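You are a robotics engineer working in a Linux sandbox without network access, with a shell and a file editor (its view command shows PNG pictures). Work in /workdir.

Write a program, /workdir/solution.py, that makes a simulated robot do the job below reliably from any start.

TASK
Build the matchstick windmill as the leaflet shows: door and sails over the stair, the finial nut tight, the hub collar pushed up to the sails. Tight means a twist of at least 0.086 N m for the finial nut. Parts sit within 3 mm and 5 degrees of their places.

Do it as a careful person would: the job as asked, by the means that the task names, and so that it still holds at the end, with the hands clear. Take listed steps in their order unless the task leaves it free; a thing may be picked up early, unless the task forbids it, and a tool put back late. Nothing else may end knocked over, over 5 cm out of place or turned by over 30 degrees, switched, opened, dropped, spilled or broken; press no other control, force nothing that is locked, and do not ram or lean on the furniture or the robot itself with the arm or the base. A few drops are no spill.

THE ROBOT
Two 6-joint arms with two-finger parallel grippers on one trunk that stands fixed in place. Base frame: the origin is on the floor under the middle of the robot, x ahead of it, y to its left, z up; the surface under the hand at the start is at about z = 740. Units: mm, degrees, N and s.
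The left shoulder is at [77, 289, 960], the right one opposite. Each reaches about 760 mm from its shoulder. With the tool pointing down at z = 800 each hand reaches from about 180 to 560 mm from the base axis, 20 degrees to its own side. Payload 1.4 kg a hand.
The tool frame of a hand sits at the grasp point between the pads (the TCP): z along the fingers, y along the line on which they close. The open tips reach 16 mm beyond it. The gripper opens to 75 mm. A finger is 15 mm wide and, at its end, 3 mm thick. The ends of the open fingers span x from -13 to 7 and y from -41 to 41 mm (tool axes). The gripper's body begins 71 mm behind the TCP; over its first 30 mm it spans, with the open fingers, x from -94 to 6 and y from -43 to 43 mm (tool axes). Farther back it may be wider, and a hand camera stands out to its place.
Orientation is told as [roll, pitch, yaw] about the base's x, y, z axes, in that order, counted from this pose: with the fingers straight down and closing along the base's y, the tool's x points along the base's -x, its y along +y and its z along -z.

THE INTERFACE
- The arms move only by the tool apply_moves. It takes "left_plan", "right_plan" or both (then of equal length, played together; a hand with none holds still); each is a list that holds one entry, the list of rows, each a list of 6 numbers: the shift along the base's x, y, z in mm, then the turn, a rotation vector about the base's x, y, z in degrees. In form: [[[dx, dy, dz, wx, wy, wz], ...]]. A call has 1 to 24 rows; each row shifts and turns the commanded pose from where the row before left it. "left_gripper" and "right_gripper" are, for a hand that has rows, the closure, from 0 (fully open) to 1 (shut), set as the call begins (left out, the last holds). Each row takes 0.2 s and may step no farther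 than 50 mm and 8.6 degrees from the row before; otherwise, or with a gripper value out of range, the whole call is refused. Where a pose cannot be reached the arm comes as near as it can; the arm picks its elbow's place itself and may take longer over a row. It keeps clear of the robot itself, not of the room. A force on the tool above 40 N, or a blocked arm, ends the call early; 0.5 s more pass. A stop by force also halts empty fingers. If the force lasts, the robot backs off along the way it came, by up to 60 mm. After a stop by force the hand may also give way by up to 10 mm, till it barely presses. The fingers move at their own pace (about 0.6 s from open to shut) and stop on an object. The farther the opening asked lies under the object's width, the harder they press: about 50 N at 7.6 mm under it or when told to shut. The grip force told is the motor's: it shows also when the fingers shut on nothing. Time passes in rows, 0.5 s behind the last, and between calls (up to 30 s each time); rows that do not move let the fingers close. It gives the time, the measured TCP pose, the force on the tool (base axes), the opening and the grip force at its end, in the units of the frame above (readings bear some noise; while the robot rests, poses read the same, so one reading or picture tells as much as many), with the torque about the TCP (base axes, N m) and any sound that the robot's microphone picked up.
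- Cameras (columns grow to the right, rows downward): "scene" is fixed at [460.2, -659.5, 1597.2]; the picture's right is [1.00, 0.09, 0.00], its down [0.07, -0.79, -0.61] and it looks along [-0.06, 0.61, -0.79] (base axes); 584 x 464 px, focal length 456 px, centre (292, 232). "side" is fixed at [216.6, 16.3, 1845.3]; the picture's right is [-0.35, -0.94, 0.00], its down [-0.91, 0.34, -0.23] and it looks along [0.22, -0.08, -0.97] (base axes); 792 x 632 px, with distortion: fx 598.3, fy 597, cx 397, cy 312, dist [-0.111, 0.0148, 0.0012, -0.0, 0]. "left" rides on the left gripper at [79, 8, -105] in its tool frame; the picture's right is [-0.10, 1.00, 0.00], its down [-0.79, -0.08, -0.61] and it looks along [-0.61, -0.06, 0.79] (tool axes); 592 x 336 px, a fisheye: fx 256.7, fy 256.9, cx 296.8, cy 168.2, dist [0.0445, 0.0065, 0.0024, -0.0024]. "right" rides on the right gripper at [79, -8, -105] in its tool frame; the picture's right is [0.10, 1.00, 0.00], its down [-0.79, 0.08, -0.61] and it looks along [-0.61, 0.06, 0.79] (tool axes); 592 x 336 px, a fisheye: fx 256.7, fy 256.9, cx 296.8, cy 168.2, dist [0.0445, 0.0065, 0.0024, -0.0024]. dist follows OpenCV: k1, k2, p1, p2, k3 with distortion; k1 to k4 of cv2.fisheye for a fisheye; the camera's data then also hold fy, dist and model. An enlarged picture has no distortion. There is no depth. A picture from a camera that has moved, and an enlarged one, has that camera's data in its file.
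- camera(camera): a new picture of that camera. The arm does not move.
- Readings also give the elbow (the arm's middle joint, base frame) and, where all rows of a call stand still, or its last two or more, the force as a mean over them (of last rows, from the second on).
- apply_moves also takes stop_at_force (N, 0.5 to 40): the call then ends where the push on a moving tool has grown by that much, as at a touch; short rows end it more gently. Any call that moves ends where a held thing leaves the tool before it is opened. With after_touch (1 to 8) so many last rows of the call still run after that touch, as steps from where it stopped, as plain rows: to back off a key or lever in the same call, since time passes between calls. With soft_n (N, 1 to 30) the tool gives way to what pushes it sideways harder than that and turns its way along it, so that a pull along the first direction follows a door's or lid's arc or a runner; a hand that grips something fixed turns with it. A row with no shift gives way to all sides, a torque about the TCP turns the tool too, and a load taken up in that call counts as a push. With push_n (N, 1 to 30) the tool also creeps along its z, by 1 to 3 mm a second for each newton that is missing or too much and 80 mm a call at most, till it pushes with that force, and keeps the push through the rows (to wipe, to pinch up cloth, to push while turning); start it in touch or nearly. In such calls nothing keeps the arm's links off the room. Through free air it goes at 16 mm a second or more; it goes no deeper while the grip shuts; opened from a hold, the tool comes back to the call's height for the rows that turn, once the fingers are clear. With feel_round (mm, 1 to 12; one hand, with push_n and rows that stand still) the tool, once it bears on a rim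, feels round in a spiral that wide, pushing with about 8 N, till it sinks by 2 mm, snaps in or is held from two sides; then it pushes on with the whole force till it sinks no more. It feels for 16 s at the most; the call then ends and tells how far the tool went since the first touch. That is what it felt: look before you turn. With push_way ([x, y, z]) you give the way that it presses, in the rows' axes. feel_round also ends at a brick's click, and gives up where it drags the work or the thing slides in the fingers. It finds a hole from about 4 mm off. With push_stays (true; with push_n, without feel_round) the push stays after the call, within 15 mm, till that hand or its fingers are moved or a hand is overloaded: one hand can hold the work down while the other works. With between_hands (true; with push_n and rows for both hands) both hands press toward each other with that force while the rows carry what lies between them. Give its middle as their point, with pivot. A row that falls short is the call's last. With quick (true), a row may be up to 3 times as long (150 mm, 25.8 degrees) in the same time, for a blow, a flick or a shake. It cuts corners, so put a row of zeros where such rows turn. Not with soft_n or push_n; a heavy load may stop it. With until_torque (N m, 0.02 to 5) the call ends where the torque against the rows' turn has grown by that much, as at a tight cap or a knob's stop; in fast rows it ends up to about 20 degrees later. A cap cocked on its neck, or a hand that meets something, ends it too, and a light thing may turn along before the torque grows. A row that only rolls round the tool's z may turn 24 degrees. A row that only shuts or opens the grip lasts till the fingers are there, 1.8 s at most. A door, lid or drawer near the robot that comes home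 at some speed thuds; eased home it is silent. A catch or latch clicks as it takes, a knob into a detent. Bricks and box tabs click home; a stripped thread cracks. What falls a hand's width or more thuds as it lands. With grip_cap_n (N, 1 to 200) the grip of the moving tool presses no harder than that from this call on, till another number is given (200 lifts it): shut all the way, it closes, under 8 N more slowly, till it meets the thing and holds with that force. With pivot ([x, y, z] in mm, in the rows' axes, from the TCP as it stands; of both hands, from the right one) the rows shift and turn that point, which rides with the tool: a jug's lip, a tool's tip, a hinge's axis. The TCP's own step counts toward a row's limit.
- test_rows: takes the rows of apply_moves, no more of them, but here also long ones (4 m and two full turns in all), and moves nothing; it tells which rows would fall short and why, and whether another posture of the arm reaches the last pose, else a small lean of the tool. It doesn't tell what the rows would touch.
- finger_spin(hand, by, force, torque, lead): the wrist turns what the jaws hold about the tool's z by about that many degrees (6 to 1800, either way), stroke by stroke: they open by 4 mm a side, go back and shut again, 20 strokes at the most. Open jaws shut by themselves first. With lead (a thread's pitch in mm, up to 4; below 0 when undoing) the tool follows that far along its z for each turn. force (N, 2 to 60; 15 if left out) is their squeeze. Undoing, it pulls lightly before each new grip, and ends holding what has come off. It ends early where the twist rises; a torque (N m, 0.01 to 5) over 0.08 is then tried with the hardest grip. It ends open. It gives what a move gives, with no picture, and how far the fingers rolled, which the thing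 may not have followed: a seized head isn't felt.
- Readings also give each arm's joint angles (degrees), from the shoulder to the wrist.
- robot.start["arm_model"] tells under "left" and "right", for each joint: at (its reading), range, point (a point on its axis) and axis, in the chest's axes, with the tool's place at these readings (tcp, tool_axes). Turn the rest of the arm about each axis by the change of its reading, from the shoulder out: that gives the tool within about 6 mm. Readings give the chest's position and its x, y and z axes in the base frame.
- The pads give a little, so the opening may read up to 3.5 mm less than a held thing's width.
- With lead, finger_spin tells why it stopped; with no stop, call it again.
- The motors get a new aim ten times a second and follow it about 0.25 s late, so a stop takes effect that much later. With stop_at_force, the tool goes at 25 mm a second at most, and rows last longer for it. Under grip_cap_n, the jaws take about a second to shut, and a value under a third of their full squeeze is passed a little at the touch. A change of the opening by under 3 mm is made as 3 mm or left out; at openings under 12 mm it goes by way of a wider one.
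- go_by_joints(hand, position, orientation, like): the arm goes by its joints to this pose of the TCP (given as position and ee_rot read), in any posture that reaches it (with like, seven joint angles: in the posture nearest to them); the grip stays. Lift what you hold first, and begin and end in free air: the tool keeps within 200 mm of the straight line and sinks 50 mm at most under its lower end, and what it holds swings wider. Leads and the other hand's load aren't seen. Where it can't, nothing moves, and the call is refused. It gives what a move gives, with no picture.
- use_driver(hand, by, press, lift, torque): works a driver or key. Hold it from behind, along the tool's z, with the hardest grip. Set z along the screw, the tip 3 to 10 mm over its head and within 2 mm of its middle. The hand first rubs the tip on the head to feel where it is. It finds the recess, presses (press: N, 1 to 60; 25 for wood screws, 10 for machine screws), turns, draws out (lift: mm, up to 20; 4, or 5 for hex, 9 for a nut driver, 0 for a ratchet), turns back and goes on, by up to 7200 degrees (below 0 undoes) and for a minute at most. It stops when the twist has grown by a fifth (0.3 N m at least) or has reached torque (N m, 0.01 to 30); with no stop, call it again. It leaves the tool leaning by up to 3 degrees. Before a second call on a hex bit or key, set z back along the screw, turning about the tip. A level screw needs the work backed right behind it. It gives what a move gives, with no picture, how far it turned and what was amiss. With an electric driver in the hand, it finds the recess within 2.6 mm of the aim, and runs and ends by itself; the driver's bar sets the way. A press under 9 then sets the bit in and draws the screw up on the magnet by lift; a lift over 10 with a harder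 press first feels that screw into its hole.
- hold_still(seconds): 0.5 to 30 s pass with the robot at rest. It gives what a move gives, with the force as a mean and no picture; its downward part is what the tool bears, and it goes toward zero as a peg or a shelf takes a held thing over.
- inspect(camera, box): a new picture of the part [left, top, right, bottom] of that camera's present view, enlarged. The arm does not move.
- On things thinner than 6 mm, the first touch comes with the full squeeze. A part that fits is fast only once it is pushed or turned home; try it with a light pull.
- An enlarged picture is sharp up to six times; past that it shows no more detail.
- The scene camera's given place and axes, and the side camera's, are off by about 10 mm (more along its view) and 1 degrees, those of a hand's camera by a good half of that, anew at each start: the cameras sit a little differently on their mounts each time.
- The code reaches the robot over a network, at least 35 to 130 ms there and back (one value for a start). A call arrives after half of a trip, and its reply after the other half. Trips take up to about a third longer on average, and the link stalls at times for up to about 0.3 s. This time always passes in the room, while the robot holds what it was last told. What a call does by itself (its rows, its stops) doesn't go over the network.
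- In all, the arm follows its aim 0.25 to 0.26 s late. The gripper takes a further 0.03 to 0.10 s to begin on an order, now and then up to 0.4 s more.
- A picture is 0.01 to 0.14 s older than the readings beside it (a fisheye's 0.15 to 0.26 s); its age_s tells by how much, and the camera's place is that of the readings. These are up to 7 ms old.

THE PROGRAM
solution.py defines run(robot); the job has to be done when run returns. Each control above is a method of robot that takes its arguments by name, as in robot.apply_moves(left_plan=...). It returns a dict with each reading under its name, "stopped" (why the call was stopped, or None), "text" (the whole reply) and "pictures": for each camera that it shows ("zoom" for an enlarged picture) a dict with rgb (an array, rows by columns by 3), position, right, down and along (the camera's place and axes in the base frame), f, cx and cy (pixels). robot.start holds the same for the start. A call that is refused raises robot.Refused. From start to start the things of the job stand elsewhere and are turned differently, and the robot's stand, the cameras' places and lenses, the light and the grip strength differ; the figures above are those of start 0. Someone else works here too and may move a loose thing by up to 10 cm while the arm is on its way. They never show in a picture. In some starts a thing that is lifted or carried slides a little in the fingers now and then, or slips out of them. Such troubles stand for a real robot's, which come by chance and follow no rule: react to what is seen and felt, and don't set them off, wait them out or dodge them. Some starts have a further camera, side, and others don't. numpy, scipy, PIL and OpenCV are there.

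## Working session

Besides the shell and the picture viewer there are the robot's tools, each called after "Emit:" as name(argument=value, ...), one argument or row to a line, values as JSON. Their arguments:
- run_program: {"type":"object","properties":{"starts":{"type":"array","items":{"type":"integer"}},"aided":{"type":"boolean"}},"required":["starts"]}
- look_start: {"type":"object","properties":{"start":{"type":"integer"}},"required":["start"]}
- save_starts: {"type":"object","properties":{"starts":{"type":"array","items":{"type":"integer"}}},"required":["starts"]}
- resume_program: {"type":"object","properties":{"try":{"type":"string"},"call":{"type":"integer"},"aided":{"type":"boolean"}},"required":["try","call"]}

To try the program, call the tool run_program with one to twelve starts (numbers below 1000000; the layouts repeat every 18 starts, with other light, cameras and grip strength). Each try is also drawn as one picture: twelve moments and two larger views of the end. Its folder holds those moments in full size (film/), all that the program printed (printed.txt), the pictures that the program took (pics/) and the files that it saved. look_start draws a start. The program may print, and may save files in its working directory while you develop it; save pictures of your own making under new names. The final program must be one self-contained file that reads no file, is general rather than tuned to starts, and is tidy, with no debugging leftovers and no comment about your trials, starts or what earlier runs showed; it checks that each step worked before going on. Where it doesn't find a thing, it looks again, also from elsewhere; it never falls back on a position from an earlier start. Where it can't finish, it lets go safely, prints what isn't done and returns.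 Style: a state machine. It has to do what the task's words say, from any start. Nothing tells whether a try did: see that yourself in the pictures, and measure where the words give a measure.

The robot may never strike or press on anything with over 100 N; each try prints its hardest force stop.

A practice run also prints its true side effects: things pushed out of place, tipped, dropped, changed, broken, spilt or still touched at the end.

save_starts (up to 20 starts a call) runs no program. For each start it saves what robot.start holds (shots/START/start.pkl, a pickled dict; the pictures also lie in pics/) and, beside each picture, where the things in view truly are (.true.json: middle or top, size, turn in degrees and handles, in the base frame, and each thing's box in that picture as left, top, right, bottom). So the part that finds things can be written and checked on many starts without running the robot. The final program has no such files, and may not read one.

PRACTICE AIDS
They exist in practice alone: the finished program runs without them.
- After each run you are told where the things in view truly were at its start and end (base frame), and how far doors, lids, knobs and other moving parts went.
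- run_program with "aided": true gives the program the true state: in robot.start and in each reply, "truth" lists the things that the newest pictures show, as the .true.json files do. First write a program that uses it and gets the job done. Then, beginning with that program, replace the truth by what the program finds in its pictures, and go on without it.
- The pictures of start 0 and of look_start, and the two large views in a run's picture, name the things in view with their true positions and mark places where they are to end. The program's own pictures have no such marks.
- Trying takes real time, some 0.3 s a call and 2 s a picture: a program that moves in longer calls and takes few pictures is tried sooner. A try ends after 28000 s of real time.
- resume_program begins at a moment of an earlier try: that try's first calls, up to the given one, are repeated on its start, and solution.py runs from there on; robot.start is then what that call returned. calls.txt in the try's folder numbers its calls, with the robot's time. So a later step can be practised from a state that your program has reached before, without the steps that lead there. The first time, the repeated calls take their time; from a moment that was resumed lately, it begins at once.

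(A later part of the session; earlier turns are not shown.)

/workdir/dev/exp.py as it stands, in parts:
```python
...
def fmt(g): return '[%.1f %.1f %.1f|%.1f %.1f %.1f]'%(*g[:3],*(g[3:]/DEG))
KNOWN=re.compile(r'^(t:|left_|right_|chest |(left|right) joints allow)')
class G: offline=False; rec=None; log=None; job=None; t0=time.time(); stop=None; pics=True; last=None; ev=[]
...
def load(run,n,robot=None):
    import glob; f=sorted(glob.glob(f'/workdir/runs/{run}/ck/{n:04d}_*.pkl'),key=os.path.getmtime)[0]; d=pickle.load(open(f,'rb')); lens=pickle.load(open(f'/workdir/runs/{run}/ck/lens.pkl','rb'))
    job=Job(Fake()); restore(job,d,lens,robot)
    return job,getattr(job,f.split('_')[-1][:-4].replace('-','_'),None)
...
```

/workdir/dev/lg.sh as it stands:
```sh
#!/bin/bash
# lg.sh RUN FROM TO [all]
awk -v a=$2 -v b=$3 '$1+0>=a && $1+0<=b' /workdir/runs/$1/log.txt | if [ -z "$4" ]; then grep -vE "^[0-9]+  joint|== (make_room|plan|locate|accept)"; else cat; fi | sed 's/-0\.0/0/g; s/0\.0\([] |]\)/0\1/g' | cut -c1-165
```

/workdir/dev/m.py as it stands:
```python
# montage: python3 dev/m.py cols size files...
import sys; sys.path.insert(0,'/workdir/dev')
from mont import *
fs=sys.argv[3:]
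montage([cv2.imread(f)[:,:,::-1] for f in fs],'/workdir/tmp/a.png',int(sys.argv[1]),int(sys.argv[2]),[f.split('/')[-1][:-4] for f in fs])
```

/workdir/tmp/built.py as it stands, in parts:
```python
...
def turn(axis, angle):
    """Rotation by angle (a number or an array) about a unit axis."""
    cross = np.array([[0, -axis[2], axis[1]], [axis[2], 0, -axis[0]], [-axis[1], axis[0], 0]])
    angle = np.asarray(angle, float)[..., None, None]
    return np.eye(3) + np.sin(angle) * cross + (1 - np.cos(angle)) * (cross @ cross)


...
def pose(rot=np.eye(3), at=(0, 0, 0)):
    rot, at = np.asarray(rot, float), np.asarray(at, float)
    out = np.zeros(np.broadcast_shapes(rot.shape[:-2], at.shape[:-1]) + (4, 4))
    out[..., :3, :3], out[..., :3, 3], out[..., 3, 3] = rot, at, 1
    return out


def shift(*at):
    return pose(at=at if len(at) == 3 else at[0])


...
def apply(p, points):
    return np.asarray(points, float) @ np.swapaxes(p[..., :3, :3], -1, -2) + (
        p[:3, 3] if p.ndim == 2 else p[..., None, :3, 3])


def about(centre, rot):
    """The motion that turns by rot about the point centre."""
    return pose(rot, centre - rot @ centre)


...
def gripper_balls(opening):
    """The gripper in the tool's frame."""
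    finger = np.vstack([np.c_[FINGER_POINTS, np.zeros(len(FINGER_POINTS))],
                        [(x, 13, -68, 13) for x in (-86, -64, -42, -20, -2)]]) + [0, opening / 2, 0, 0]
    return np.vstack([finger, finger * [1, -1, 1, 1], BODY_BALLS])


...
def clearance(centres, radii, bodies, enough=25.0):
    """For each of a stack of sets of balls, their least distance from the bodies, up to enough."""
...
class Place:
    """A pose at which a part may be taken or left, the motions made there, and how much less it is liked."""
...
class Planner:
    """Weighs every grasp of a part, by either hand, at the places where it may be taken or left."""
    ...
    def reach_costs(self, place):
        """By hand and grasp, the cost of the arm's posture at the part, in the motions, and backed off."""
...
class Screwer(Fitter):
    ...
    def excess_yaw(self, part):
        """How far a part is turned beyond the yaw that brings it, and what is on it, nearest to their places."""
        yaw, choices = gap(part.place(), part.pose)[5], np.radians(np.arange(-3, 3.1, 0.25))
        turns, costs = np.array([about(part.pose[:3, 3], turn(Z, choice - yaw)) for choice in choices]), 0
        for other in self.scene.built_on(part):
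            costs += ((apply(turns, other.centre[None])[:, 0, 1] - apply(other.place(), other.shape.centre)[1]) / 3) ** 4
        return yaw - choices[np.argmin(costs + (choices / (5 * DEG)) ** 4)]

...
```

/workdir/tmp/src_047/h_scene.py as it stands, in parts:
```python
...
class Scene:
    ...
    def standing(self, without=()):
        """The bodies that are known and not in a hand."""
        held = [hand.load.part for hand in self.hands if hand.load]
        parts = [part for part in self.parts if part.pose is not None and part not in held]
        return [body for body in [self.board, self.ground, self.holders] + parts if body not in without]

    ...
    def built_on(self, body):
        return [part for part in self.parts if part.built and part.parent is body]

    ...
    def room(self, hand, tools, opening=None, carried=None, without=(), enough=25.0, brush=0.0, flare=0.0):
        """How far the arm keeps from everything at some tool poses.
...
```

View /workdir/tmp/a.png

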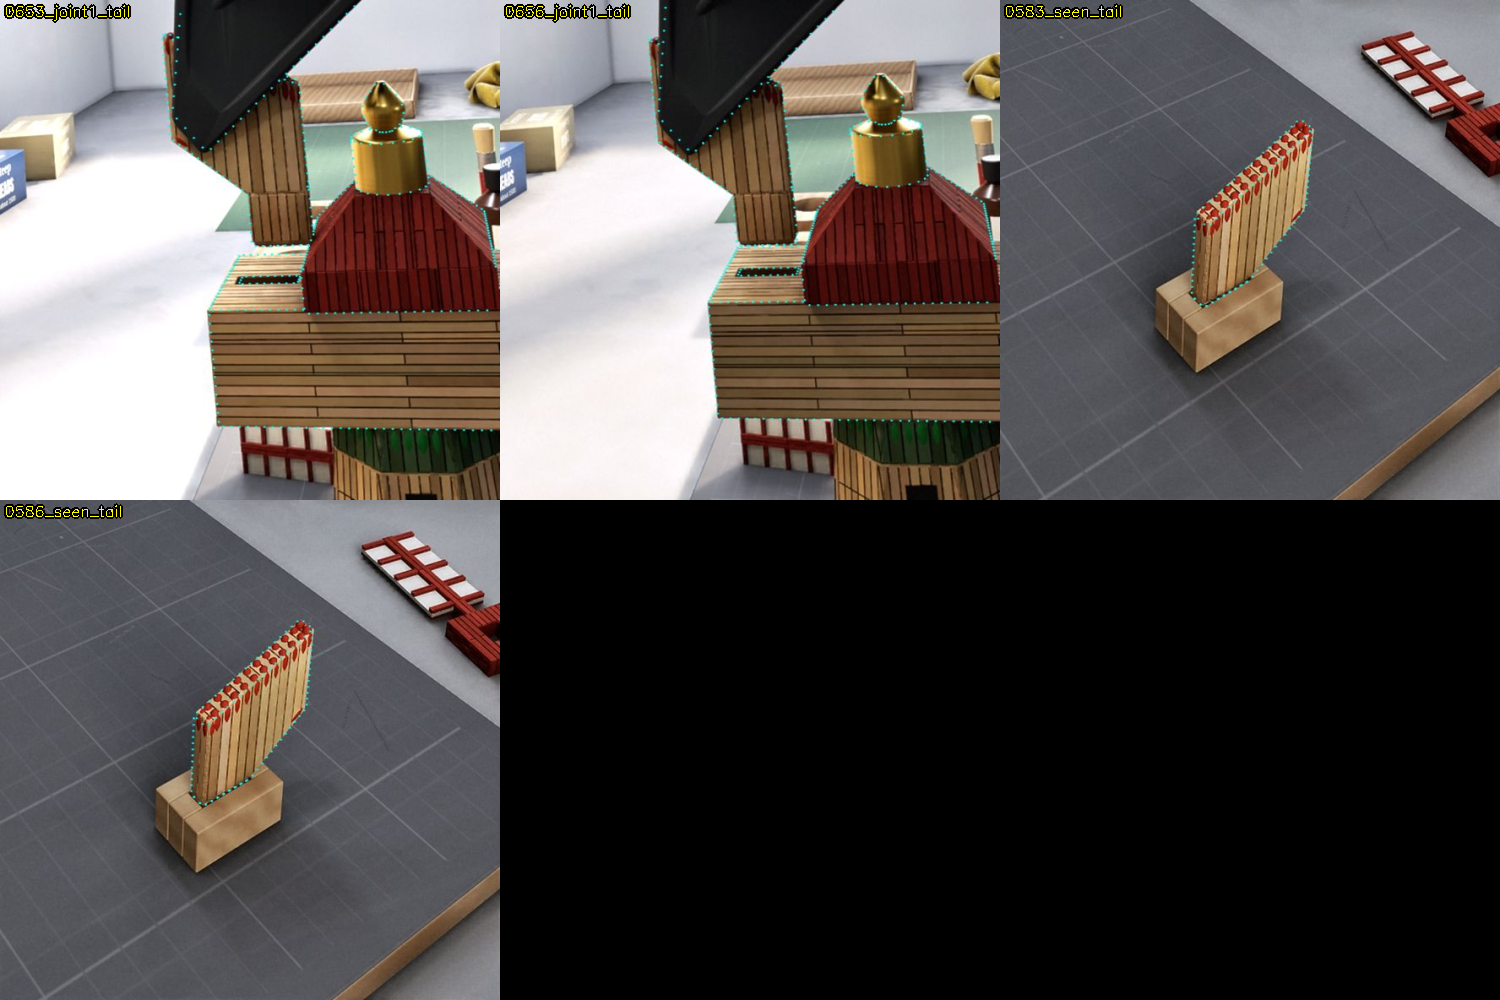

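```bash
cd /workdir; cat src/m_screw.py; dev/lg.sh 047_start46 596 640 | cut -c1-220 | head -30
```

```text
from l_work import *

# ----------------------------------------------------------------------------
# The finial nut, and the twist that tightening it leaves in the tower
# ----------------------------------------------------------------------------

TIGHT = 0.17            # the torque at which the hand stops, in N m, well over what is asked
NUT_WIDTH, NUT_OPENING = 17.8, 36.0
MILL_DOUBT = spread([2, 2, 0.7], [1, 1, 4])


def nut_tool(base, heading, lean):
    """The tool's poses that grip the upright nut from some headings."""
    rot = tool_axes(heading, lean)
    return pose(rot, base + 2 * turn(Z, heading)[..., 0] + (3 + 6 * np.sin(lean)) * Z - FINGER[0][0] * rot[..., 2])


class Screwer(Fitter):
    """Also screws the nut on."""

    def start_thread(self, hand):
        """Turns the held nut, which rests on its screw, into the thread, as far as the arm can follow."""
        nut = hand.load.part
        with contextlib.suppress(NoWay):
            for _ in range(3):
                at = hand.tool @ hand.load.pose
                upright = aligning(at[:3, 2], nut.parent.pose[:3, 2]) @ at[:3, :3]
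                tool = pose(upright, nut.goal(min(nut.miss(at)[0], 6.5) - 2)[:3, 3]) @ inv(hand.load.pose)
                turns = [about(nut.goal()[:3, 3], turn(Z, a)) for a in np.linspace(0, nut.twist / 3, 9)[1:]]
                hand.follow(hand.joints_along(np.array(turns) @ tool))
        nut.pose = hand.tool @ hand.load.pose
        return True

    def stroke(self, nut):
        """The hand, lean and headings for the longest stroke that the arms can make round the nut."""
        headings, options = np.radians(np.arange(170, -171, -4.0)), []
        for hand, lean in itertools.product(self.scene.hands, np.radians([25, 32, 40, 48, 56])):
            tools = nut_tool(nut.pose[:3, 3], headings, lean)
            q = hand.model.joints(tools, rounds=0)
            free = (slack(q) > 8) & (q[:, 2] > 55 * DEG)
            if free.any():
                free[free] = self.scene.room(hand, tools[free], NUT_OPENING, without=[nut], enough=8) > 0
            for run in np.split(np.arange(len(free)), np.flatnonzero(np.diff(free)) + 1):
                if free[run[0]] and len(run) > 5:
                    spare = max(len(run) - 27, 0)
                    run = run[spare // 2:][:27]
                    stretch = max(85 - q[run, 2].mean() / DEG, 0)
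                    options.append((len(run) - abs(lean / DEG - 36) / 4 - stretch / 4, hand, lean, headings[run]))
        if not options:
            raise NoWay("no hand can turn the finial nut")
        return max(options, key=lambda option: option[0])[1:]

    def watch_nut(self, watcher, nut):
        """Follows the nut and the mill from the watching camera; tells how far the nut has yet to go."""
        views = [self.scene.look(watcher, nut.parent.pose[:3, 3] + 25 * Z, 75)]
        fits = self.fit_joint(nut, nut.pose, views, 4)
        if min(fits[nut].share, fits[nut.parent].share) < 0.35:
            raise Trouble("the finial nut is not seen on its screw")
        self.take_over(nut, fits)
        self.scene.adopt([watcher], views)
        short = nut.miss(nut.pose)[0]
        nut.pose = nut.goal(short)
        return short

    def twist(self, hand, nut, lean, headings, force, torque):
        """One stroke; tells whether the nut withstood the torque."""
        self.close_on(hand, nut, NUT_WIDTH, force)
        try:
            hand.follow(hand.joints_along(nut_tool(nut.pose[:3, 3], headings[1:], lean)), until_torque=torque)
            withstood = False
        except Stopped as stop:
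            withstood = "torque" in str(stop)
            hand.reset()
        note('stroke', force, withstood, hand.reply[f"{hand.name}_moment"])  #dev
        hand.grip(NUT_OPENING)
        reached = np.arctan2(hand.tool[1, 2], hand.tool[0, 2])
        back = np.linspace(reached, headings[0], int(abs(headings[0] - reached) / (7 * DEG)) + 2)[1:]
        hand.follow(hand.joints_along(nut_tool(nut.pose[:3, 3], back, lean)))
        return withstood

    def screw_down(self, nut):
        """Turns the nut down its thread, stroke by stroke, and tightens it."""
        scene, (hand, lean, headings) = self.scene, self.stroke(nut)
        watcher, first = scene.other(hand), nut_tool(nut.pose[:3, 3], headings[0], lean)
        note('strokes', hand.name, lean / DEG, headings[0] / DEG, headings[-1] / DEG)  #dev
        scene.park(watcher)
        scene.travel(hand, first @ shift(0, 0, -30), NUT_OPENING)
        sweep = nut_tool(nut.pose[:3, 3], headings[::4], lean)
        scene.watch(watcher, apply(nut.pose, nut.skin.samples[:12]), [nut], sweep)
        scene.look(hand, nut.centre, 60)
        shorts = [self.watch_nut(watcher, nut)]
        hand.glide(nut_tool(nut.pose[:3, 3], headings[0], lean), 4)
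        while True:
            withstood = any(self.twist(hand, nut, lean, headings, 12, 0.1) for _ in range(3))
            shorts.append(self.watch_nut(watcher, nut))
            note('nut', shorts[-1], withstood)  #dev
            if shorts[-1] < 1 and withstood:
                break
            if len(shorts) > 6 and shorts[-1] > shorts[-7] - 0.8:
                raise Trouble("the finial nut does not run down its thread")
        held = [False]
        while not all(held[-2:]):
            if len(held) > 8:
                raise Trouble("the finial nut does not get tight")
            held.append(self.twist(hand, nut, lean, headings, GRIP_FORCE, TIGHT))
        hand.back_off(30)

    # The whole mill

    def find_again(self, part, views):
        """Looks for a built part where it was, and else within the play of its seat."""
        guesses, fits = [part.pose] + [self.scene.twist(angle * DEG) @ part.goal() for angle in (0, -5, 5)], []
        for at in guesses:
            fits.append(fit_shape(part.shape, at, MILL_DOUBT, views, self.scene.standing([part]), 4))
            if fits[0].share > 0.7 or fits[0].expected < 15:
                break
        best = max(fits, key=lambda fit: fit.share + 0.05 * (fit is fits[0]))
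        part.pose = best.pose if best.share > 0.35 else part.pose

    def survey_mill(self, hands, strained=False):
        """Fits all built parts from where some hands are; gives the parts that are not seen in their places."""
        scene, built = self.scene, [part for part in self.scene.parts if part.built]
        top = max(part.centre[2] + part.shape.radius for part in built)
        middle = np.r_[scene.ground.pose[:2, 3], (top + MAT_HEIGHT) / 2]
        views = [scene.look(hand, middle, (top - MAT_HEIGHT) / 2 + 25, strained and hand is hands[0]) for hand in hands]
        for part in built:
            self.find_again(part, views)
        fits = fit_together([Guess(part.shape, part.pose, MILL_DOUBT) for part in built], views, scene.standing(built), 2.5)
        note('mill', built, fits, views)  #dev
        for part, fit in zip(built, fits):
            if fit.share > 0.3:
                part.pose = fit.pose
        if not strained:
            scene.adopt(hands, views)
        return [part for part, fit in zip(built, fits) if fit.share <= 0.3 and fit.expected > 15]

    def face_mill(self):
        """Puts both cameras where they see the whole mill."""
        scene, built = self.scene, [part for part in self.scene.parts if part.built]
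        points = np.array([part.centre for part in built] + [scene.ground.pose[:3, 3]])
        for hand in scene.hands:
            scene.park(hand)
        for hand in scene.hands:
            scene.face(hand, points, built, (300, 360, 420), self.finder.random.uniform(42, 58) * DEG)

    def excess_yaw(self, part):
        """How far a part is turned beyond the yaw that brings it, and what is on it, nearest to their places."""
        yaw, choices = gap(part.place(), part.pose)[5], np.radians(np.arange(-3, 3.1, 0.25))
        turns, costs = np.array([about(part.pose[:3, 3], turn(Z, choice - yaw)) for choice in choices]), 0
        for other in self.scene.built_on(part):
            costs += ((apply(turns, other.centre[None])[:, 0, 1] - apply(other.place(), other.shape.centre)[1]) / 3) ** 4
        return yaw - choices[np.argmin(costs + (choices / (5 * DEG)) ** 4)]

    def next_twist(self, tower, tolerance=1.1):
        """The turn of the tower's top that takes its lowest part that is turned too far toward its place."""
        yaws = np.array([gap(part.place(), part.pose)[5] for part in tower[:-1]] + [self.excess_yaw(tower[-1])])
        note('yaws', yaws / DEG)  #dev
        wrong = np.abs(yaws) > np.radians([2.2 + tolerance] * (len(tower) - 1) + [tolerance])
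        return -yaws[wrong.argmax()] if wrong.any() else 0.0

    def straighten(self, tower, handle):
        """Turns the tower's parts back into line. Each joint has some play, and the upper ones give first."""
        scene = self.scene
        axis, yaw = tower[-1].pose[:3, 3], self.excess_yaw(tower[-1])
        motions = [about(axis, turn(Z, -share * yaw - beyond * np.sign(yaw) * DEG))
                   for share, beyond in ((0.5, 0), (1, 0), (1, min(abs(yaw) / DEG, 10)))]
        move = Planner(scene, handle).in_place(motions)
        hand, watcher = move.hand, scene.other(move.hand)
        scene.park(watcher)
        scene.travel(hand, handle.pose @ move.grasp.tool @ shift(0, 0, -BACK_OFF), move.pick_opening)
        scene.watch(watcher, np.array([part.centre for part in tower]), tower,
                    [motion @ handle.pose @ move.grasp.tool for motion in motions])
        self.survey_mill([hand, watcher])
        self.reach_in(hand, handle.pose @ move.grasp.tool)
        self.close_on(hand, handle, move.grasp.width, 12)
        held = inv(hand.tool) @ handle.pose
        for _ in range(14):
            angle = np.clip(self.next_twist(tower), -7 * DEG, 7 * DEG)
            if not angle:
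                break
            hand.glide(about(axis, turn(Z, angle)) @ pose(handle.pose[:3, :3], axis + handle.seat[:3, 3]) @ inv(held), 3)
            scene.move(tower[-1], about(axis, turn(Z, angle)) @ tower[-1].pose)
            self.survey_mill([hand, watcher], strained=True)
        hand.grip(move.leave_opening)
        hand.back_off(BACK_OFF)
        self.survey_mill([hand, watcher])
596  stroke 12 True [0.01, 0.0, 0.1]
599  nut 0.3 True
600  closed 16.0 17.8
601   <apply_moves> stopped in row 12 (left hand): the torque grew by the amount asked; the commanded pose is now the measured one
602  stroke 25.0 True [0.0, 0.01, 0.1]
605  closed 16.0 17.8
606   <apply_moves> stopped in row 12 (left hand): the torque grew by the amount asked; the commanded pose is now the measured one
607  stroke 25.0 True [0.0, 0.01, 0.15]
610 == review finial nut 1542s
616  mill sta 0.5/0.9(0.9) doo 0.2/1.6(1.0) wid 0.3/0.8(0.9) gal 0.5/0.4(0.7) med 0.5/1.9(1.0) nar 0.5/4.5(1.0) hea 1.2/7.7(0.9) roo 0.5/6.5(0.9) fin 0.9/0.9(0.8) ca
616  yaws [-1.6 -0.8  0.4  1.9  4.5  7.4]
616 == straighten finial nut 1552s
616 !! no hand can take the roof to its place plan<in_place<straighten<straighten<run
616 == recover finial nut 1552s
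618 == review finial nut 1553s
624  mill sta 0.5/1.3(0.9) doo 0.2/1.6(0.9) wid 0.3/0.9(0.9) gal 0.5/0.6(0.7) med 0.5/2.4(1.0) nar 0.5/4.2(1.0) hea 1.1/7.5(0.9) roo 0.6/6.5(0.9) fin 0.8/0.8(0.7) ca
624  yaws [-1.6 -0.9  0.6  2.4  4.2  7.2]
624 == straighten finial nut 1563s
624 !! no hand can take the roof to its place plan<in_place<straighten<straighten<run
624 == recover finial nut 1563s
626 == review finial nut 1564s
632  mill sta 0.4/1.7(0.8) doo 0.2/1.4(0.9) wid 0.3/0.7(0.9) gal 0.3/0.4(0.7) med 0.5/2.0(1.0) nar 0.6/4.7(0.9) hea 1.2/7.9(0.9) roo 0.7/6.2(0.9) fin 0.6/1.1(0.9) ca
632  yaws [-1.3 -0.7  0.3  2.   4.7  7.6]
632 == straighten finial nut 1575s
632 !! no hand can take the roof to its place plan<in_place<straighten<straighten<run
632 == recover finial nut 1575s
634 == review finial nut 1576s
640  mill sta 0.6/1.7(0.9) doo 0.2/2.0(0.9) wid 0.3/0.9(0.8) gal 0.5/0.3(0.7) med 0.5/2.0(1.0) nar 0.5/5.4(1.0) hea 1.3/7.8(0.9) roo 0.5/7.2(0.9) fin 0.2/0.6(0.8) ca
640  yaws [-2.  -0.8  0.2  2.   5.4  7.8]
640 == straighten finial nut 1588s
```

```bash
cd /workdir; export OMP_NUM_THREADS=1 OPENBLAS_NUM_THREADS=1; cat dev/t18.py | head -40; cat > dev/t41.py <<'E'
from exp import *
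job,st=load('047_start46',616)
S=job.scene; w_=job.worker; tower=job.tower
axis, yaw = tower[-1].pose[:3, 3], w_.excess_yaw(tower[-1]); print(axis,yaw/DEG)
motions = [about(axis, turn(Z, -share * yaw - beyond * np.sign(yaw) * DEG)) for share, beyond in ((0.5, 0), (1, 0), (1, min(abs(yaw) / DEG, 10)))]
for part in (job.roof,tower[-1]):
  pl=Planner(S,part,unheeded=S.built_on(part)[:0]); place=Place(part.pose,motions); c=pl.reach_costs(place)
  print(part.name,len(pl.grasps),np.isfinite(c).sum(1))
  for h in (0,1):
    for g in np.flatnonzero(np.isfinite(c[h])):
        G_=pl.grasps[g]; T=part.pose@G_.tool
        r=pl.room(S.hands[h],G_,place)
        each=[(getattr(b,'name','?'),round(float(clearance(apply(T[None],gripper_balls(G_.openings[-1])[:,:3]),gripper_balls(G_.openings[-1])[:,3],[b],8)[0]),1)) for b in S.parts if b.built and b is not part]
        print(h,g,'w',G_.width,'cost %.1f'%c[h,g],'dir',T[:3,2].round(2),r,[e for e in each if e[1]<4])
E
cd dev; python3 t41.py | head -60; cd ..; grep -n "def room" -A22 src/h_scene.py
```

```text
from truth import *
import pickle,time
np.set_printoptions(precision=1, suppress=True, linewidth=170)
class R: pass
r=R(); r.start=pickle.load(open('shots/0/start.pkl','rb')); S=Scene(r); S.parts=make_parts(S.ground); S.keep_out=[S.surroundings]
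def setup(i,name):
    T=things(i); B=board_of(T); S.set_board(shift(*B,752)); Q=poses(T,B,S.parts)
    for p in S.parts: p.pose=Q.get(p.name); p.built=False; p.in_holder=p.holder is not None
    for p in S.parts:
        if p.name.startswith(name): return p,B
        p.pose=p.goal(); p.built=True; p.in_holder=False
def diag(i,name):
    p,B=setup(i,name); pl=Planner(S,p); print(i,p.name,'rel',p.centre-[*B,752],'abs',p.centre,'up',p.pose[2,:3],'grasps',len(p.grasps),'rests',[round(t/DEG) for _,t in p.rests])
    for tag,places in (('src',pl.sources()),('goal',pl.goals())):
        ok=[];n=0
        for pc in places[:8]:
            c=pl.reach_costs(pc)
            for h,g in zip(*np.nonzero(np.isfinite(c))):
                n+=1; rc,_=pl.room(S.hands[h],pl.grasps[g],pc)
                if rc<np.inf: ok.append((c[h,g]+rc+pl.costs[g],'LR'[h],pl.grasps[g].width,(pc.pose@pl.tools[g])[:3,2].round(2).tolist()))
        print(' ',tag,'reach',n,'room',len(ok),[(round(a[0]),*a[1:]) for a in sorted(ok)[:3]])
if __name__=='__main__':
    for a in sys.argv[1:]: i,n=a.split(':'); diag(int(i),n)
def why(i,name,top=5):
    p,B=setup(i,name); pl=Planner(S,p); pc=pl.sources()[0]; c=pl.reach_costs(pc); out=[]
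    N={id(S.board):'board',id(S.ground):'ground',id(S.holders):'hold',id(S.surroundings):'surr'}
    for h,g in zip(*np.nonzero(np.isfinite(c))):
        G=pl.grasps[g]; t=pc.pose@G.tool; balls=gripper_balls(G.openings[-1]); W=np.array([t,t@shift(0,0,-20),t@shift(0,0,-42)])
        cen,rad=link_balls(S.hands[h].side,W); cen=np.concatenate([cen,apply(W,balls[:,:3])],1); rad=np.r_[rad,balls[:,3]]
        d={N.get(id(b)) or getattr(b,'name','?'):round(float(v),1) for b in S.standing([p])+S.keep_out if (v:=clearance(cen,rad,[b],8).min())<4}
        out.append((min(list(d.values())+[9]),'LR'[h],G.width,t[:3,2].round(2).tolist(),d))
    print(i,name)
    for o in sorted(out,key=lambda o:-o[0])[:top]: print('  ',o[1:])
[548.3 191.7 901.7] 7.402086069525642
roof 144 [7 2]
0 18 w 44 cost 3.5 dir [ 1.   0.1 -0. ] (inf, None) []
0 20 w 44 cost 1.9 dir [ 1.   0.1 -0.2] (inf, None) []
0 22 w 44 cost 0.9 dir [ 0.9  0.1 -0.4] (inf, None) []
0 24 w 44 cost 0.3 dir [ 0.8  0.1 -0.5] (inf, None) []
0 26 w 44 cost 0.0 dir [ 0.8  0.1 -0.7] (inf, None) []
0 28 w 44 cost 0.1 dir [ 0.6  0.1 -0.8] (inf, None) []
0 30 w 44 cost 1.4 dir [ 0.5  0.  -0.9] (inf, None) []
1 18 w 44 cost 9.6 dir [ 1.   0.1 -0. ] (inf, None) []
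1 19 w 44 cost 14.9 dir [-0.1  1.  -0. ] (inf, None) [('head', -0.2)]
head 160 [14 11]
0 9 w 40 cost 6.2 dir [1.  0.1 0. ] (inf, None) [('roof', 0.5)]
0 10 w 40 cost 2.0 dir [ 1.   0.1 -0.2] (inf, None) [('roof', 0.5)]
0 11 w 40 cost 1.0 dir [ 0.9  0.1 -0.3] (inf, None) [('roof', 0.4)]
0 12 w 40 cost 0.4 dir [ 0.9  0.1 -0.5] (inf, None) [('roof', 0.4)]
0 13 w 40 cost 0.0 dir [ 0.8  0.1 -0.6] (inf, None) [('roof', 0.4)]
0 14 w 40 cost 0.0 dir [ 0.6  0.1 -0.8] (inf, None) [('roof', 0.3)]
0 15 w 40 cost 0.9 dir [ 0.5  0.1 -0.9] (inf, None) [('roof', 0.4)]
0 16 w 40 cost 4.7 dir [ 0.3  0.1 -0.9] (inf, None) [('roof', 0.4)]
0 104 w 26 cost 6.3 dir [ 0.5 -0.9 -0. ] (inf, None) [('narrow tier', -3.4), ('roof', -8.3)]
0 107 w 26 cost 3.9 dir [0.9 0.5 0. ] (inf, None) [('narrow tier', -5.2), ('roof', -8.2)]
0 108 w 26 cost 5.3 dir [0.8 0.6 0. ] (inf, None) [('narrow tier', -4.2), ('roof', -7.9)]
0 156 w 26 cost 4.8 dir [ 0.7 -0.7  0. ] (inf, None) [('narrow tier', -4.1), ('roof', -7.5)]
0 157 w 26 cost 3.4 dir [ 0.6 -0.8  0. ] (inf, None) [('narrow tier', -4.1), ('roof', -7.6)]
0 158 w 26 cost 6.2 dir [ 0.5 -0.9 -0. ] (inf, None) [('narrow tier', -3.7), ('roof', -7.1)]
1 9 w 40 cost 7.3 dir [1.  0.1 0. ] (inf, None) [('roof', 0.5)]
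1 72 w 15 cost 15.7 dir [-0.1  1.   0. ] (inf, None) [('roof', -8.1), ('finial nut', 1.7)]
1 107 w 26 cost 3.6 dir [0.9 0.5 0. ] (inf, None) [('narrow tier', -5.2), ('roof', -8.2)]
1 108 w 26 cost 3.7 dir [0.8 0.6 0. ] (inf, None) [('narrow tier', -4.2), ('roof', -7.9)]
1 109 w 26 cost 5.2 dir [0.5 0.8 0. ] (inf, None) [('narrow tier', -4.2), ('roof', -7.5)]
1 110 w 26 cost 7.3 dir [0.4 0.9 0. ] (inf, None) [('narrow tier', -4.2), ('roof', -7.5)]
1 149 w 26 cost 8.7 dir [-0.1  1.   0. ] (inf, None) [('narrow tier', -3.5), ('roof', -8.2)]
1 150 w 26 cost 5.5 dir [0. 1. 0.] (inf, None) [('narrow tier', -3.7), ('roof', -8.3)]
1 151 w 26 cost 4.2 dir [0.2 1.  0. ] (inf, None) [('narrow tier', -3.6), ('roof', -8.0)]
1 152 w 26 cost 3.7 dir [0.4 0.9 0. ] (inf, None) [('narrow tier', -3.7), ('roof', -8.0)]
1 153 w 26 cost 3.5 dir [0.5 0.8 0. ] (inf, None) [('narrow tier', -3.7), ('roof', -8.7)]
82:    def room(self, hand, tools, opening=None, carried=None, without=(), enough=25.0, brush=0.0, flare=0.0):
83-        """How far the arm keeps from everything at some tool poses.
84-
85-        The tips may come nearer the mat by brush; the fingers count as thicker by flare for each mm behind their tips.
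86-        """
87-        opening = hand.opening if opening is None else opening
88-        balls = gripper_balls(opening)
89-        balls[:, 3] += flare * np.clip(8 - balls[:, 2], 0, 70)
90-        if carried is not None:
91-            balls = np.vstack([balls, carried])
92-        centres, radii = link_balls(hand.side, tools)
93-        centres = np.concatenate([centres, apply(tools, balls[:, :3])], 1)
94-        tips = np.r_[0 * radii, (balls[:, 2] > 5) * brush]
95-        radii = np.r_[radii, balls[:, 3]]
96-        return np.min([clearance(centres, radii, self.obstacles(without) + self.keep_out, enough),
97-                       clearance(centres, radii - tips, [self.board], enough),
98-                       body_room(hand.side, hand.model.joints(tools, rounds=0), opening)], 0)
99-
100-    def arm_balls(self, hand, tools):
101-        balls = np.vstack([BODY_BALLS[[0, 3, 12, 15, 16, 18, -1]] + [0, 0, 0, 10], (-10, 0, -20, 55)])
102-        centres, radii = link_balls(hand.side, tools)
103-        return np.concatenate([centres, apply(tools, balls[:, :3])], -2), np.r_[radii, balls[:, 3]]
104-
105:    def room_between_arms(self, hand, tools, other_tool=None):
106-        other = self.other(hand)
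107-        theirs, their_radii = self.arm_balls(other, other.tool if other_tool is None else other_tool)
108-        ours, radii = self.arm_balls(hand, tools)
109-        return (norm(ours[:, :, None] - theirs) - radii[:, None] - their_radii).min((1, 2))
110-
111-    def route(self, hand, goal, opening):
112-        """Corners, in joint readings, of a way to a pose that keeps clear of everything."""
113-        start, end = hand.q, hand.model.joints(goal)
114-        carried = shape_balls(hand.load.part.shape, hand.load.pose) if hand.load else None
115-
116:        def room_at(qs):
117-            tools = hand.model.true(np.array(qs))
118-            return np.minimum(self.room(hand, tools, opening, carried), self.room_between_arms(hand, tools))
119-
120-        end_rooms = room_at([start, end])
121-
122-        def free(a, b, margin):
123-            qs = np.vstack([a, joint_line(hand.side, a, b, min(margin + 4, 16))])
124-            away = [norm(forward(hand.side, qs)[:, :3, 3] - forward(hand.side, q)[:3, 3]) for q in (start, end)]
125-            needed = np.minimum(margin, np.minimum(*(r - 1.5 + 0.1 * d for r, d in zip(end_rooms, away))))
126-            return (room_at(qs[::4]) > needed[::4]).all() and (room_at(qs) > needed).all()
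127-
128-        def raised(tool, up, back):
129-            inward = unit((shoulder(hand.side) - tool[:3, 3]) * [1, 1, 0])
130-            q = hand.model.joints(shift(up * Z + back * inward) @ tool)
131-            return np.clip(q, LOWEST + np.radians([4, 4, 18, 4, 4, 4]), HIGHEST - 4 * DEG)
132-
133-        detours = [(0, 0), (30, 0), (60, 20), (0, 60), (110, 30), (50, 110), (170, 60), (130, 150), (240, 130)]
134-        rest = hand.model.joints(self.rest_pose(hand))
135-        for margin in (20, 10, 4):
136-            if free(start, end, margin):
137-                return [end]
138-            outs, ins = ([(norm(d), q) for d in detours for q in [raised(tool, *d) if any(d) else own]
```

```bash
cd /workdir; export OMP_NUM_THREADS=1 OPENBLAS_NUM_THREADS=1; cat > dev/t41.py <<'E'
from exp import *
job,st=load('047_start46',616)
S=job.scene; w_=job.worker; tower=job.tower
axis, yaw = tower[-1].pose[:3, 3], w_.excess_yaw(tower[-1])
motions = [about(axis, turn(Z, -share * yaw - beyond * np.sign(yaw) * DEG)) for share, beyond in ((0.5, 0), (1, 0), (1, min(abs(yaw) / DEG, 10)))]
part=job.roof; pl=Planner(S,part); h=S.hands[0]
for g in (22,26,28):
    G_=pl.grasps[g]; T=part.pose@G_.tool; print(g,G_.openings,apply(G_.tool,[0,0,16]))
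    for tag,W,op in (('shut',np.array([T,*(np.array(motions)@T)]),44),('ways',np.array([T@shift(0,0,-b) for b in (0,12,26,42)]),G_.openings[-1])):
        B=gripper_balls(op)
        print('  ',tag,S.room(h,W,op,without=[part],enough=8,brush=5),{getattr(b,'name','?'):v for b in S.standing([part])+S.keep_out if (v:=clearance(apply(W,B[:,:3]),B[:,3],[b],8).round(1)).min()<4})
E
cd dev; python3 t41.py | head -60; cd ..; sed -n 1,81p src/h_scene.py
```

```text
22 [60, 54, 50] [8.5 0.  6.5]
   shut [1.2 0.7 0.4 0.4] {'head': array([1.2, 0.7, 0.4, 0.4])}
   ways [4.2 4.7 8.  8. ] {}
26 [60, 54, 50] [4.5 0.  5.5]
   shut [1.3 1.2 1.  0.6] {'head': array([1.3, 1.2, 1. , 0.6])}
   ways [4.3 8.  8.  8. ] {}
28 [60, 54, 50] [3.5 0.  4.5]
   shut [1.3 1.3 1.2 0.7] {'head': array([1.3, 1.3, 1.2, 0.7])}
   ways [4.3 8.  8.  8. ] {}
from g_hand import *

# ----------------------------------------------------------------------------
# The scene: what stands where, and how the hands get round it
# ----------------------------------------------------------------------------

MAT_HEIGHT = 752.0
NEW_POSTURE = 12.0      # how many degrees the joints may turn before a camera's place has to be found anew
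GROUND_ON_BOARD = shift(15, 0, 0)
TOWER_ON_GROUND = np.array([10.0, 0.0, 12.0])
MAT_COLOUR = np.array(SHADES[MAT][1]) / np.mean(SHADES[MAT][1])


def surroundings_solids():
    """Room to keep out of, from the board's middle: the leaflet behind it, the tools to its right."""
    leaflet = [(x + 0.35 * (z + 12), y, z) for x in (180, 500) for y in (-285, 230) for z in (-12, 330)]
    return [(np.array(leaflet, float), OTHER), box((48, 174), (-690, -478), (-12, 10), OTHER),
            box((-185, 35), (-700, -535), (-12, 110), OTHER)]


class Scene:
    """Both hands and all that is known to stand on the table."""

    def __init__(self, robot):
        self.robot = robot
        self.hands = [Hand(robot, name) for name in SIDES]
        self.board = Body(Shape(board_solids(), 8), shift(450, 100, MAT_HEIGHT))
        self.ground = Body(Shape(ground_solids(), 3), None)
        self.ground.built = True
        self.holders = Body(Shape(holder_solids(), 4), None)
        self.surroundings = Body(Shape(surroundings_solids(), 200), None)
        self.unseen = Body(Shape([box(700, 1400, (-12, 140), OTHER)], 200), None)
        self.keep_out = [self.surroundings, self.unseen]
        self.set_board(self.board.pose)
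        self.parts = []

    def set_board(self, at):
        self.board.pose = self.holders.pose = self.surroundings.pose = self.unseen.pose = at
        self.ground.pose = at @ GROUND_ON_BOARD

    def standing(self, without=()):
        """The bodies that are known and not in a hand."""
        held = [hand.load.part for hand in self.hands if hand.load]
        parts = [part for part in self.parts if part.pose is not None and part not in held]
        return [body for body in [self.board, self.ground, self.holders] + parts if body not in without]

    def presumed(self, without=()):
        """Parts that are not seen in their holders or on their seats, but might be there."""
        parts = [part for part in self.parts if part not in without]
        return ([Body(p.shape, self.board.pose @ p.holder) for p in parts if p.holder is not None and not p.in_holder]
                + [Body(p.shape, p.goal()) for p in parts if p.pose is None and p.handled and p.guide.built])

    def obstacles(self, without=()):
        return self.standing([self.board, *without]) + self.presumed(without)

    def next_part(self):
        return next((part for part in self.parts if not part.built), None)

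    def built_on(self, body):
        return [part for part in self.parts if part.built and part.parent is body]

    def move(self, body, at):
        """Notes a new pose of the ground or a part; what is built on it goes along."""
        for part in self.built_on(body) if body.pose is not None else ():
            self.move(part, at @ inv(body.pose) @ part.pose)
        body.pose = at

    def twist(self, angle):
        """A turn about the tower's axis."""
        return about(apply(self.ground.pose, TOWER_ON_GROUND), turn(Z, angle))

    def lean(self, push, height):
        """The tilt of the tower that shifts what is at a height by a level push."""
        foot = apply(self.ground.pose, TOWER_ON_GROUND) + 25 * unit(push)
        return about(foot, expm(np.cross(Z, push) / (height - foot[2])))

    def other(self, hand):
        return self.hands[self.hands[0] is hand]

    # Getting about
```

```bash
cd /workdir; for r in 37 39 43 44 46 47; do echo "== $r"; grep -E "stopped in row.*torque|stroke (12 True|25)|strokes |yaws" runs/047_start$r/log.txt | sed -E 's/.*stopped in row ([0-9]+).*/row\1/; s/^[0-9]+ +//' | head -12 | tr '\n' ' '; echo; done
```

```text
== 37
strokes left 48.0 22.0 -82.0 row8 stroke 12 True [-0.04, 0.0, 0.07] row9 stroke 25.0 True [0.03, 0.05, 0.11] row12 stroke 25.0 True [-0.02, -0.01, 0.19] yaws [-2.   0.9  2.3  5.3  7.2 11.4] yaws [-2.2  0.7  2.6  5.9  8.1 10.3] yaws [-2.9  0.7  2.3  4.2  4.4  5.1] yaws [-2.4  0.2  1.5  1.4  0.4  1.2] yaws [-2.8 -0.4  1.2  1.3  0.4 -0.7] 
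== 39
strokes left 32.0 34.0 -70.0 row16 stroke 12 True [0.0, -0.04, 0.08] strokes left 32.0 34.0 -70.0 strokes left 32.0 34.0 -70.0 strokes left 32.0 34.0 -70.0 row21 stroke 12 True [-0.04, 0.02, 0.08] row11 stroke 25.0 True [-0.01, -0.02, 0.08] row14 stroke 25.0 True [-0.02, 0.0, 0.16] 
== 43
strokes left 32.0 38.0 -66.0 row6 stroke 12 True [0.03, 0.06, 0.09] row8 stroke 25.0 True [0.02, -0.02, 0.11] row14 stroke 25.0 True [-0.03, -0.02, 0.07] yaws [ 0.9  0.9 -2.2 -4.9 -6.6 -9.5] yaws [  2.1   0.5  -2.   -5.   -7.9 -10.1] yaws [ 1.1  0.1 -1.9 -4.3 -6.  -3.4] yaws [ 1.1  0.2 -1.9 -3.4 -4.5 -1. ] yaws [ 0.9  0.1 -1.5 -3.2 -3.5 -0. ] 
== 44
strokes left 40.0 26.0 -78.0 strokes left 40.0 26.0 -78.0 row7 stroke 12 True [0.03, 0.02, 0.04] row11 stroke 25.0 True [0.02, 0.02, 0.17] row11 stroke 25.0 True [0.02, -0.01, 0.13] yaws [2.2 5.1 2.  0.6 0.4 2.9] yaws [ 1.9  3.8  2.6 -0.5  0.5  2.9] yaws [ 2.5  3.6  2.4 -0.6 -0.5 -1.2] yaws [ 2.5  2.8  1.  -2.4 -3.5 -5.1] 
== 46
strokes left 48.0 38.0 -66.0 row21 stroke 12 True [0.01, 0.0, 0.1] row12 stroke 25.0 True [0.0, 0.01, 0.1] row12 stroke 25.0 True [0.0, 0.01, 0.15] yaws [-1.6 -0.8  0.4  1.9  4.5  7.4] yaws [-1.6 -0.9  0.6  2.4  4.2  7.2] yaws [-1.3 -0.7  0.3  2.   4.7  7.6] yaws [-2.  -0.8  0.2  2.   5.4  7.8] yaws [-2.1 -0.7  0.3  2.1  4.9  7.6] 
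== 47
strokes left 32.0 46.0 -58.0 row20 stroke 12 True [0.01, 0.02, 0.12] row9 stroke 25.0 True [0.04, 0.01, 0.11] row9 stroke 25.0 True [0.02, 0.01, 0.06] yaws [2.1 5.5 7.7 5.8 3.6 2.4] yaws [2.1 4.9 7.8 6.2 4.5 2.5] yaws [ 1.9  4.3  5.4  3.2  1.2 -1.7] yaws [ 3.5  2.3  2.3  0.  -3.  -5.8] yaws [ 2.6  0.7  0.1 -3.  -6.4 -9.7] 
```

```bash
cd /workdir; ls runs | grep 032; cat runs/032*/printed.txt | cut -c1-170 | head -70
```

```text
032_start0
nut-head -52 head -106
  <541 apply_moves> stopped in row 13 (left hand): the torque grew by the amount asked; the commanded pose is now the measured one
12 0.1 9.8 stop 1 turned 25 [0.0, 0.01, 0.01] nut-head -53 head -113
  <548 apply_moves> stopped in row 13 (left hand): the torque grew by the amount asked; the commanded pose is now the measured one
12 0.1 8.4 stop 1 turned 25 [-0.03, -0.04, 0.04] nut-head -53 head -113
  <556 apply_moves> stopped in row 3 (left hand): the held thing left the tool; the commanded pose is now the measured one
12 0.15 9.1 stop 1 turned 55 [0.02, -0.01, 0.03] nut-head -56 head -95
  <563 apply_moves> stopped in row 18 (left hand): the torque grew by the amount asked; the commanded pose is now the measured one
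25 0.15 20.8 stop 1 turned 36 [-0.03, -0.05, 0.11] nut-head -58 head -117
  <570 apply_moves> stopped in row 23 (left hand): the torque grew by the amount asked; the commanded pose is now the measured one
25 0.2 22.5 stop 1 turned 45 [0.03, 0.04, 0.12] nut-head -62 head -121
  <578 apply_moves> stopped in row 20 (left hand): the held thing left the tool; the commanded pose is now the measured one
25 0.3 22.1 stop 1 turned 89 [0.0, 0.01, -0.01] nut-head -65 head -92
50 0.4 50.5 stop 0 turned 87 [0.02, -0.07, 0.34] nut-head -84 head -126
50 0.6 49.7 stop 0 turned 87 [0.01, -0.06, 0.46] nut-head -91 head -129
```

```bash
cd /workdir; dev/lg.sh 047_start43 866 1010 | cut -c1-190 | grep -v "^[0-9]* *joint" | head -90
```

```text
866   rel* [22.5 -0.9 0.5|0.1 1.8 -0.2]
866  push 0.8 1.1 [-5.1 -0.7 -2.1]
866 == let_go blue sail 2106s
867   <apply_moves> stops so far: 1, the hardest at 40 N
868   <apply_moves> stops so far: 1, the hardest at 40 N
870  seat 0.6 aside 1.4 abs [1.8 -0.2 -2.4|0.2 -2.4 0.1]
871   <apply_moves> stops so far: 1, the hardest at 40 N
872   <apply_moves> stops so far: 1, the hardest at 40 N
874   <apply_moves> stops so far: 1, the hardest at 40 N
876   <apply_moves> stops so far: 1, the hardest at 40 N
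878   <apply_moves> stops so far: 1, the hardest at 40 N
880   <apply_moves> stops so far: 1, the hardest at 40 N
882   <apply_moves> stops so far: 1, the hardest at 40 N
884   <apply_moves> stops so far: 1, the hardest at 40 N
887   <apply_moves> stops so far: 1, the hardest at 40 N
888  seen hub collar [ -99.8 -369.8   11. ] up [0, 1.0, 0] s0.75 c0.8 lead 0.3 n1
889   <apply_moves> stops so far: 1, the hardest at 40 N
890   <apply_moves> stops so far: 1, the hardest at 40 N
892 !! the hub collar is not where it was examine<locate<run
892 == recover hub collar 2154s
893   <go_by_joints> stops so far: 1, the hardest at 40 N
894   <go_by_joints> stops so far: 1, the hardest at 40 N
895   <apply_moves> stops so far: 1, the hardest at 40 N
897  bymill 0.30/20 [-0.5 0.2 -0.3|-0.1 0.1 0.3]
898   <apply_moves> stops so far: 1, the hardest at 40 N
901   <apply_moves> stops so far: 1, the hardest at 40 N
903  bymill 0.65/252 [-0.2 -0.8 0|-0.1 0.2 0]
904   <apply_moves> stops so far: 1, the hardest at 40 N
907   <apply_moves> stops so far: 1, the hardest at 40 N
909  bymill 0.49/70 [-0.4 0.7 -0.2|0.1 0.1 0.2]
910   <apply_moves> stops so far: 1, the hardest at 40 N
911   <apply_moves> stops so far: 1, the hardest at 40 N
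913   <apply_moves> stops so far: 1, the hardest at 40 N
914  seen hub collar [ -97.7 -368.1   11. ] up [0, 0.71, 0.71] s0.51 c0.9 lead 2.4 n1
914  plan R cost 9.7 w 22 open 38 38 lean 49 q [  59.   30.  101.   -0.   86. -111.]
914 == take hub collar 2189s
915   <apply_moves> stops so far: 1, the hardest at 40 N
916   <apply_moves> stops so far: 1, the hardest at 40 N
917   <apply_moves> stops so far: 1, the hardest at 40 N
919  confirm [-0.4 -0.1 0|0 0 -0.1] s0.15 c-0.6 cam 0.03/2
919 !! the hub collar is not where it was confirm<take<take<run
919 == recover hub collar 2195s
920   <go_by_joints> stops so far: 1, the hardest at 40 N
921   <go_by_joints> stops so far: 1, the hardest at 40 N
922   <apply_moves> stops so far: 1, the hardest at 40 N
925   <apply_moves> stops so far: 1, the hardest at 40 N
928   <apply_moves> stops so far: 1, the hardest at 40 N
930  bymill 0.63/317 [-0.3 -0.6 -1.3|0.1 0.3 -0.1]
931   <apply_moves> stops so far: 1, the hardest at 40 N
934   <apply_moves> stops so far: 1, the hardest at 40 N
936  bymill 0.51/68 [-0.4 0.5 0|0.1 0.1 0.1]
937   <apply_moves> stops so far: 1, the hardest at 40 N
938   <apply_moves> stops so far: 1, the hardest at 40 N
940   <apply_moves> stops so far: 1, the hardest at 40 N
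941  seen hub collar [-100.  -369.7   11. ] up [0, 1.0, 0] s0.72 c1.0 lead 0.6 n1
942   <apply_moves> stops so far: 1, the hardest at 40 N
943   <apply_moves> stops so far: 1, the hardest at 40 N
945 !! the hub collar is not where it was examine<locate<run
945 == recover hub collar 2238s
946   <go_by_joints> stops so far: 1, the hardest at 40 N
947   <go_by_joints> stops so far: 1, the hardest at 40 N
947 == review hub collar 2239s
948   <apply_moves> stops so far: 1, the hardest at 40 N
949   <apply_moves> stops so far: 1, the hardest at 40 N
950   <apply_moves> stops so far: 1, the hardest at 40 N
952  mill sta 0.6/3.0(0.6) doo 0.6/1.7(0.9) wid 0.9/1.0(0.8) gal 1.4/1.1(0.7) med 1.6/1.4(0.9) nar 1.5/2.3(0.9) hea 2.0/0.6(0.8) roo 3.2/1.7(0.9) fin 2.5/1.4(0.6) ta
952  yaws [ 1.7  0.1 -1.1 -1.3 -2.  -0.3]
953   <apply_moves> stops so far: 1, the hardest at 40 N
954   <apply_moves> stops so far: 1, the hardest at 40 N
956  bymill 0.32/23 [0.1 0.4 0.5|0.3 -0.3 0.1]
957   <apply_moves> stops so far: 1, the hardest at 40 N
960   <apply_moves> stops so far: 1, the hardest at 40 N
962  bymill 0.59/299 [-0.1 -0.1 0.3|0.3 -0.1 -0.1]
963   <apply_moves> stops so far: 1, the hardest at 40 N
966   <apply_moves> stops so far: 1, the hardest at 40 N
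968  bymill 0.35/43 [-0.5 -0.4 -0.6|-0.3 -0.1 0.3]
969   <apply_moves> stops so far: 1, the hardest at 40 N
970   <apply_moves> stops so far: 1, the hardest at 40 N
972   <apply_moves> stops so far: 1, the hardest at 40 N
974   <apply_moves> stops so far: 1, the hardest at 40 N
976   <apply_moves> stops so far: 1, the hardest at 40 N
978   <apply_moves> stops so far: 1, the hardest at 40 N
980   <apply_moves> stops so far: 1, the hardest at 40 N
982   <apply_moves> stops so far: 1, the hardest at 40 N
984   <apply_moves> stops so far: 1, the hardest at 40 N
986   <apply_moves> stops so far: 1, the hardest at 40 N
987   <apply_moves> stops so far: 1, the hardest at 40 N
989  bymill 1.00/4 [0.2 0 0|0 0 -0.1]
990   <apply_moves> stops so far: 1, the hardest at 40 N
993   <apply_moves> stops so far: 1, the hardest at 40 N
```

```bash
cd /workdir; sed -i 's/|(left|right) joints allow)/|(left|right) joints allow|stops so far)/' dev/exp.py; sed -i '/stops so far: [0-9]*, the hardest at [0-9]* N$/{/stopped/!d}' runs/047_start43/log.txt; grep -n "stopped\|<force>" runs/047_start43/log.txt | grep -v torque | cut -c1-200 | head; dev/lg.sh 047_start43 1000 1190 | cut -c1-170 | grep -v "bymill\|joint own" | head -80;  python3 dev/m.py 4 400 runs/047_start43/o/0888* runs/047_start43/o/0914* runs/047_start43/o/0919* runs/047_start43/o/0941* runs/047_start43/pics/892_zoom.png runs/047_start43/pics/945_zoom.png
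```

```text
300:433   <force> right [-1.6 -4.5 13.9]
393:597   <apply_moves> stops so far: 1, the hardest at 40 N stopped in row 3 (left hand): the force on the tool passed its limit at 40 N (the readings are from after the stop); the commanded po
1024  seen hub collar [ -98.  -368.3   11. ] up [0.0, 1.0, 0] s0.79 c0.4 lead 0.8 n1
1029  seen hub collar [ -98.4 -370.3   11. ] up [0.0, 1.0, 0] s0.74 c0.5 lead 0.6 n2
1034 !! the hub collar is not where it was examine<locate<run
1034 == recover hub collar 2383s
1058  seen hub collar [-101.4 -372.3   11. ] up [0.0, 1.0, 0] s0.49 c0.5 lead 0.7 n1
1062 !! the hub collar is not where it was examine<locate<run
1062 == recover hub collar 2429s
1082  seen hub collar [ -98.7 -368.7   11. ] up [0.0, 0.71, -0.71] s0.76 c0.3 lead 3.2 n1
1082  plan R cost 9.0 w 22 open 38 38 lean 49 q [  59.   30.  101.    1.   86. -110.]
1082 == take hub collar 2462s
1087  confirm [-0.6 -0.3 0|0 0 2.8] s0.98 c0.1 cam 0.14/8
1088  missed [0.7 -0.1 1.7|-0.1 0.5 0.1]
1089  closed 21.0 22
1092  load [-1.5 0 0.3|0 0.3 -0.1] s0.82 c0.3 n1 cam 0.17/12
1092  plan R cost 5.4 w 22 open None 38 lean 48 q [  59.   29.  101.    1.   85. -110.]
1092 == present hub collar 2476s
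1098  load [0.6 -1.2 1.0|-0.1 0.8 0.5] s0.76 c1.4 n1 cam 0.86/517 0.75/210
1098   rel [-12.3 1.2 7.4|0.7 1.8 0.7]
1098 == join hub collar 2493s
1101   rel [-5.4 0.7 4.0|0 0.4 0.3]
1107  peck 5.7 [-0.2  2.6  0.2]
1109   rel* [-0.6 0.5 -3.6|2.5 2.5 1.6]
1109  entered -0.6 3.6
1112   rel [-2.4 1.1 3.8|0.7 -0.5 -1.0]
1116  peck 2.4 [-0.7  1.9  0.8]
1118   rel* [-0.5 0.5 -0.9|1.3 2.1 -0.1]
1118  entered -0.5 1.0
1121   rel* [-0.3 0.6 -0.9|0.2 -1.6 0]
1121  push 16.1 2.5 [-2.  -4.9 -0.7]
1124   rel [-4.7 -1.2 -4.1|-0.3 -0.1 0.4]
1126  peck 2.8 [-0.2  0.9  0.3]
1128   rel* [-0.4 -1.0 -2.5|0.7 -0.6 -0.5]
1128  entered -0.4 2.7
1131   rel [-4.2 -0.5 -2.7|0.1 -0.2 -0.4]
1143  peck 4.3 [-0.1  0.3  0. ]
1145   rel* [-0.5 -1.4 -3.8|0.8 -1.1 -2.0]
1145  entered -0.5 4.0
1148   rel [-3.5 0.5 -2.0|0.2 -0.4 0.2]
1151  peck 3.8 [-1.9  0.6  0.3]
1153   rel* [-0.5 -1.2 -1.9|0.4 -1.4 -1.1]
1153  entered -0.5 2.2
1156   rel [-5.0 -0.6 -2.8|-0.3 -0.4 -0.3]
1160  peck 2.9 [ 0.6  1.4 -0.1]
1162   rel* [-0.3 0.9 -1.1|1.2 -0.5 -1.3]
1162  entered -0.3 1.4
1165   rel [-3.5 1.5 -2.0|0.2 -0.1 -1.0]
1173  peck 4.5 [0.2 1.6 1.2]
1175   rel* [-0.8 -2.4 -2.8|-0.1 -2.6 -3.2]
1175  entered -0.8 3.7
1178   rel [-4.6 -0.4 -7.1|-0.4 0.1 0.5]
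1181  peck 3.4 [-1.4 -0.3  0.4]
1183   rel* [-0.6 -2.0 -3.1|0.8 -5.7 -0.6]
1183  entered -0.6 3.7
1183 !! the hub collar does not go on join<run
1183 == recover hub collar 2743s[ WARN:0@0.032] global loadsave.cpp:275 findDecoder imread_('runs/047_start43/pics/945_zoom.png'): can't open/read file: check file path/integrity
Traceback (most recent call last):
  File "/workdir/dev/m.py", line 5, in <module>
    montage([cv2.imread(f)[:,:,::-1] for f in fs],'/workdir/tmp/a.png',int(sys.argv[1]),int(sys.argv[2]),[f.split('/')[-1][:-4] for f in fs])
             ~~~~~~~~~~~~~^^^^^^^^^^
TypeError: 'NoneType' object is not subscriptable
```

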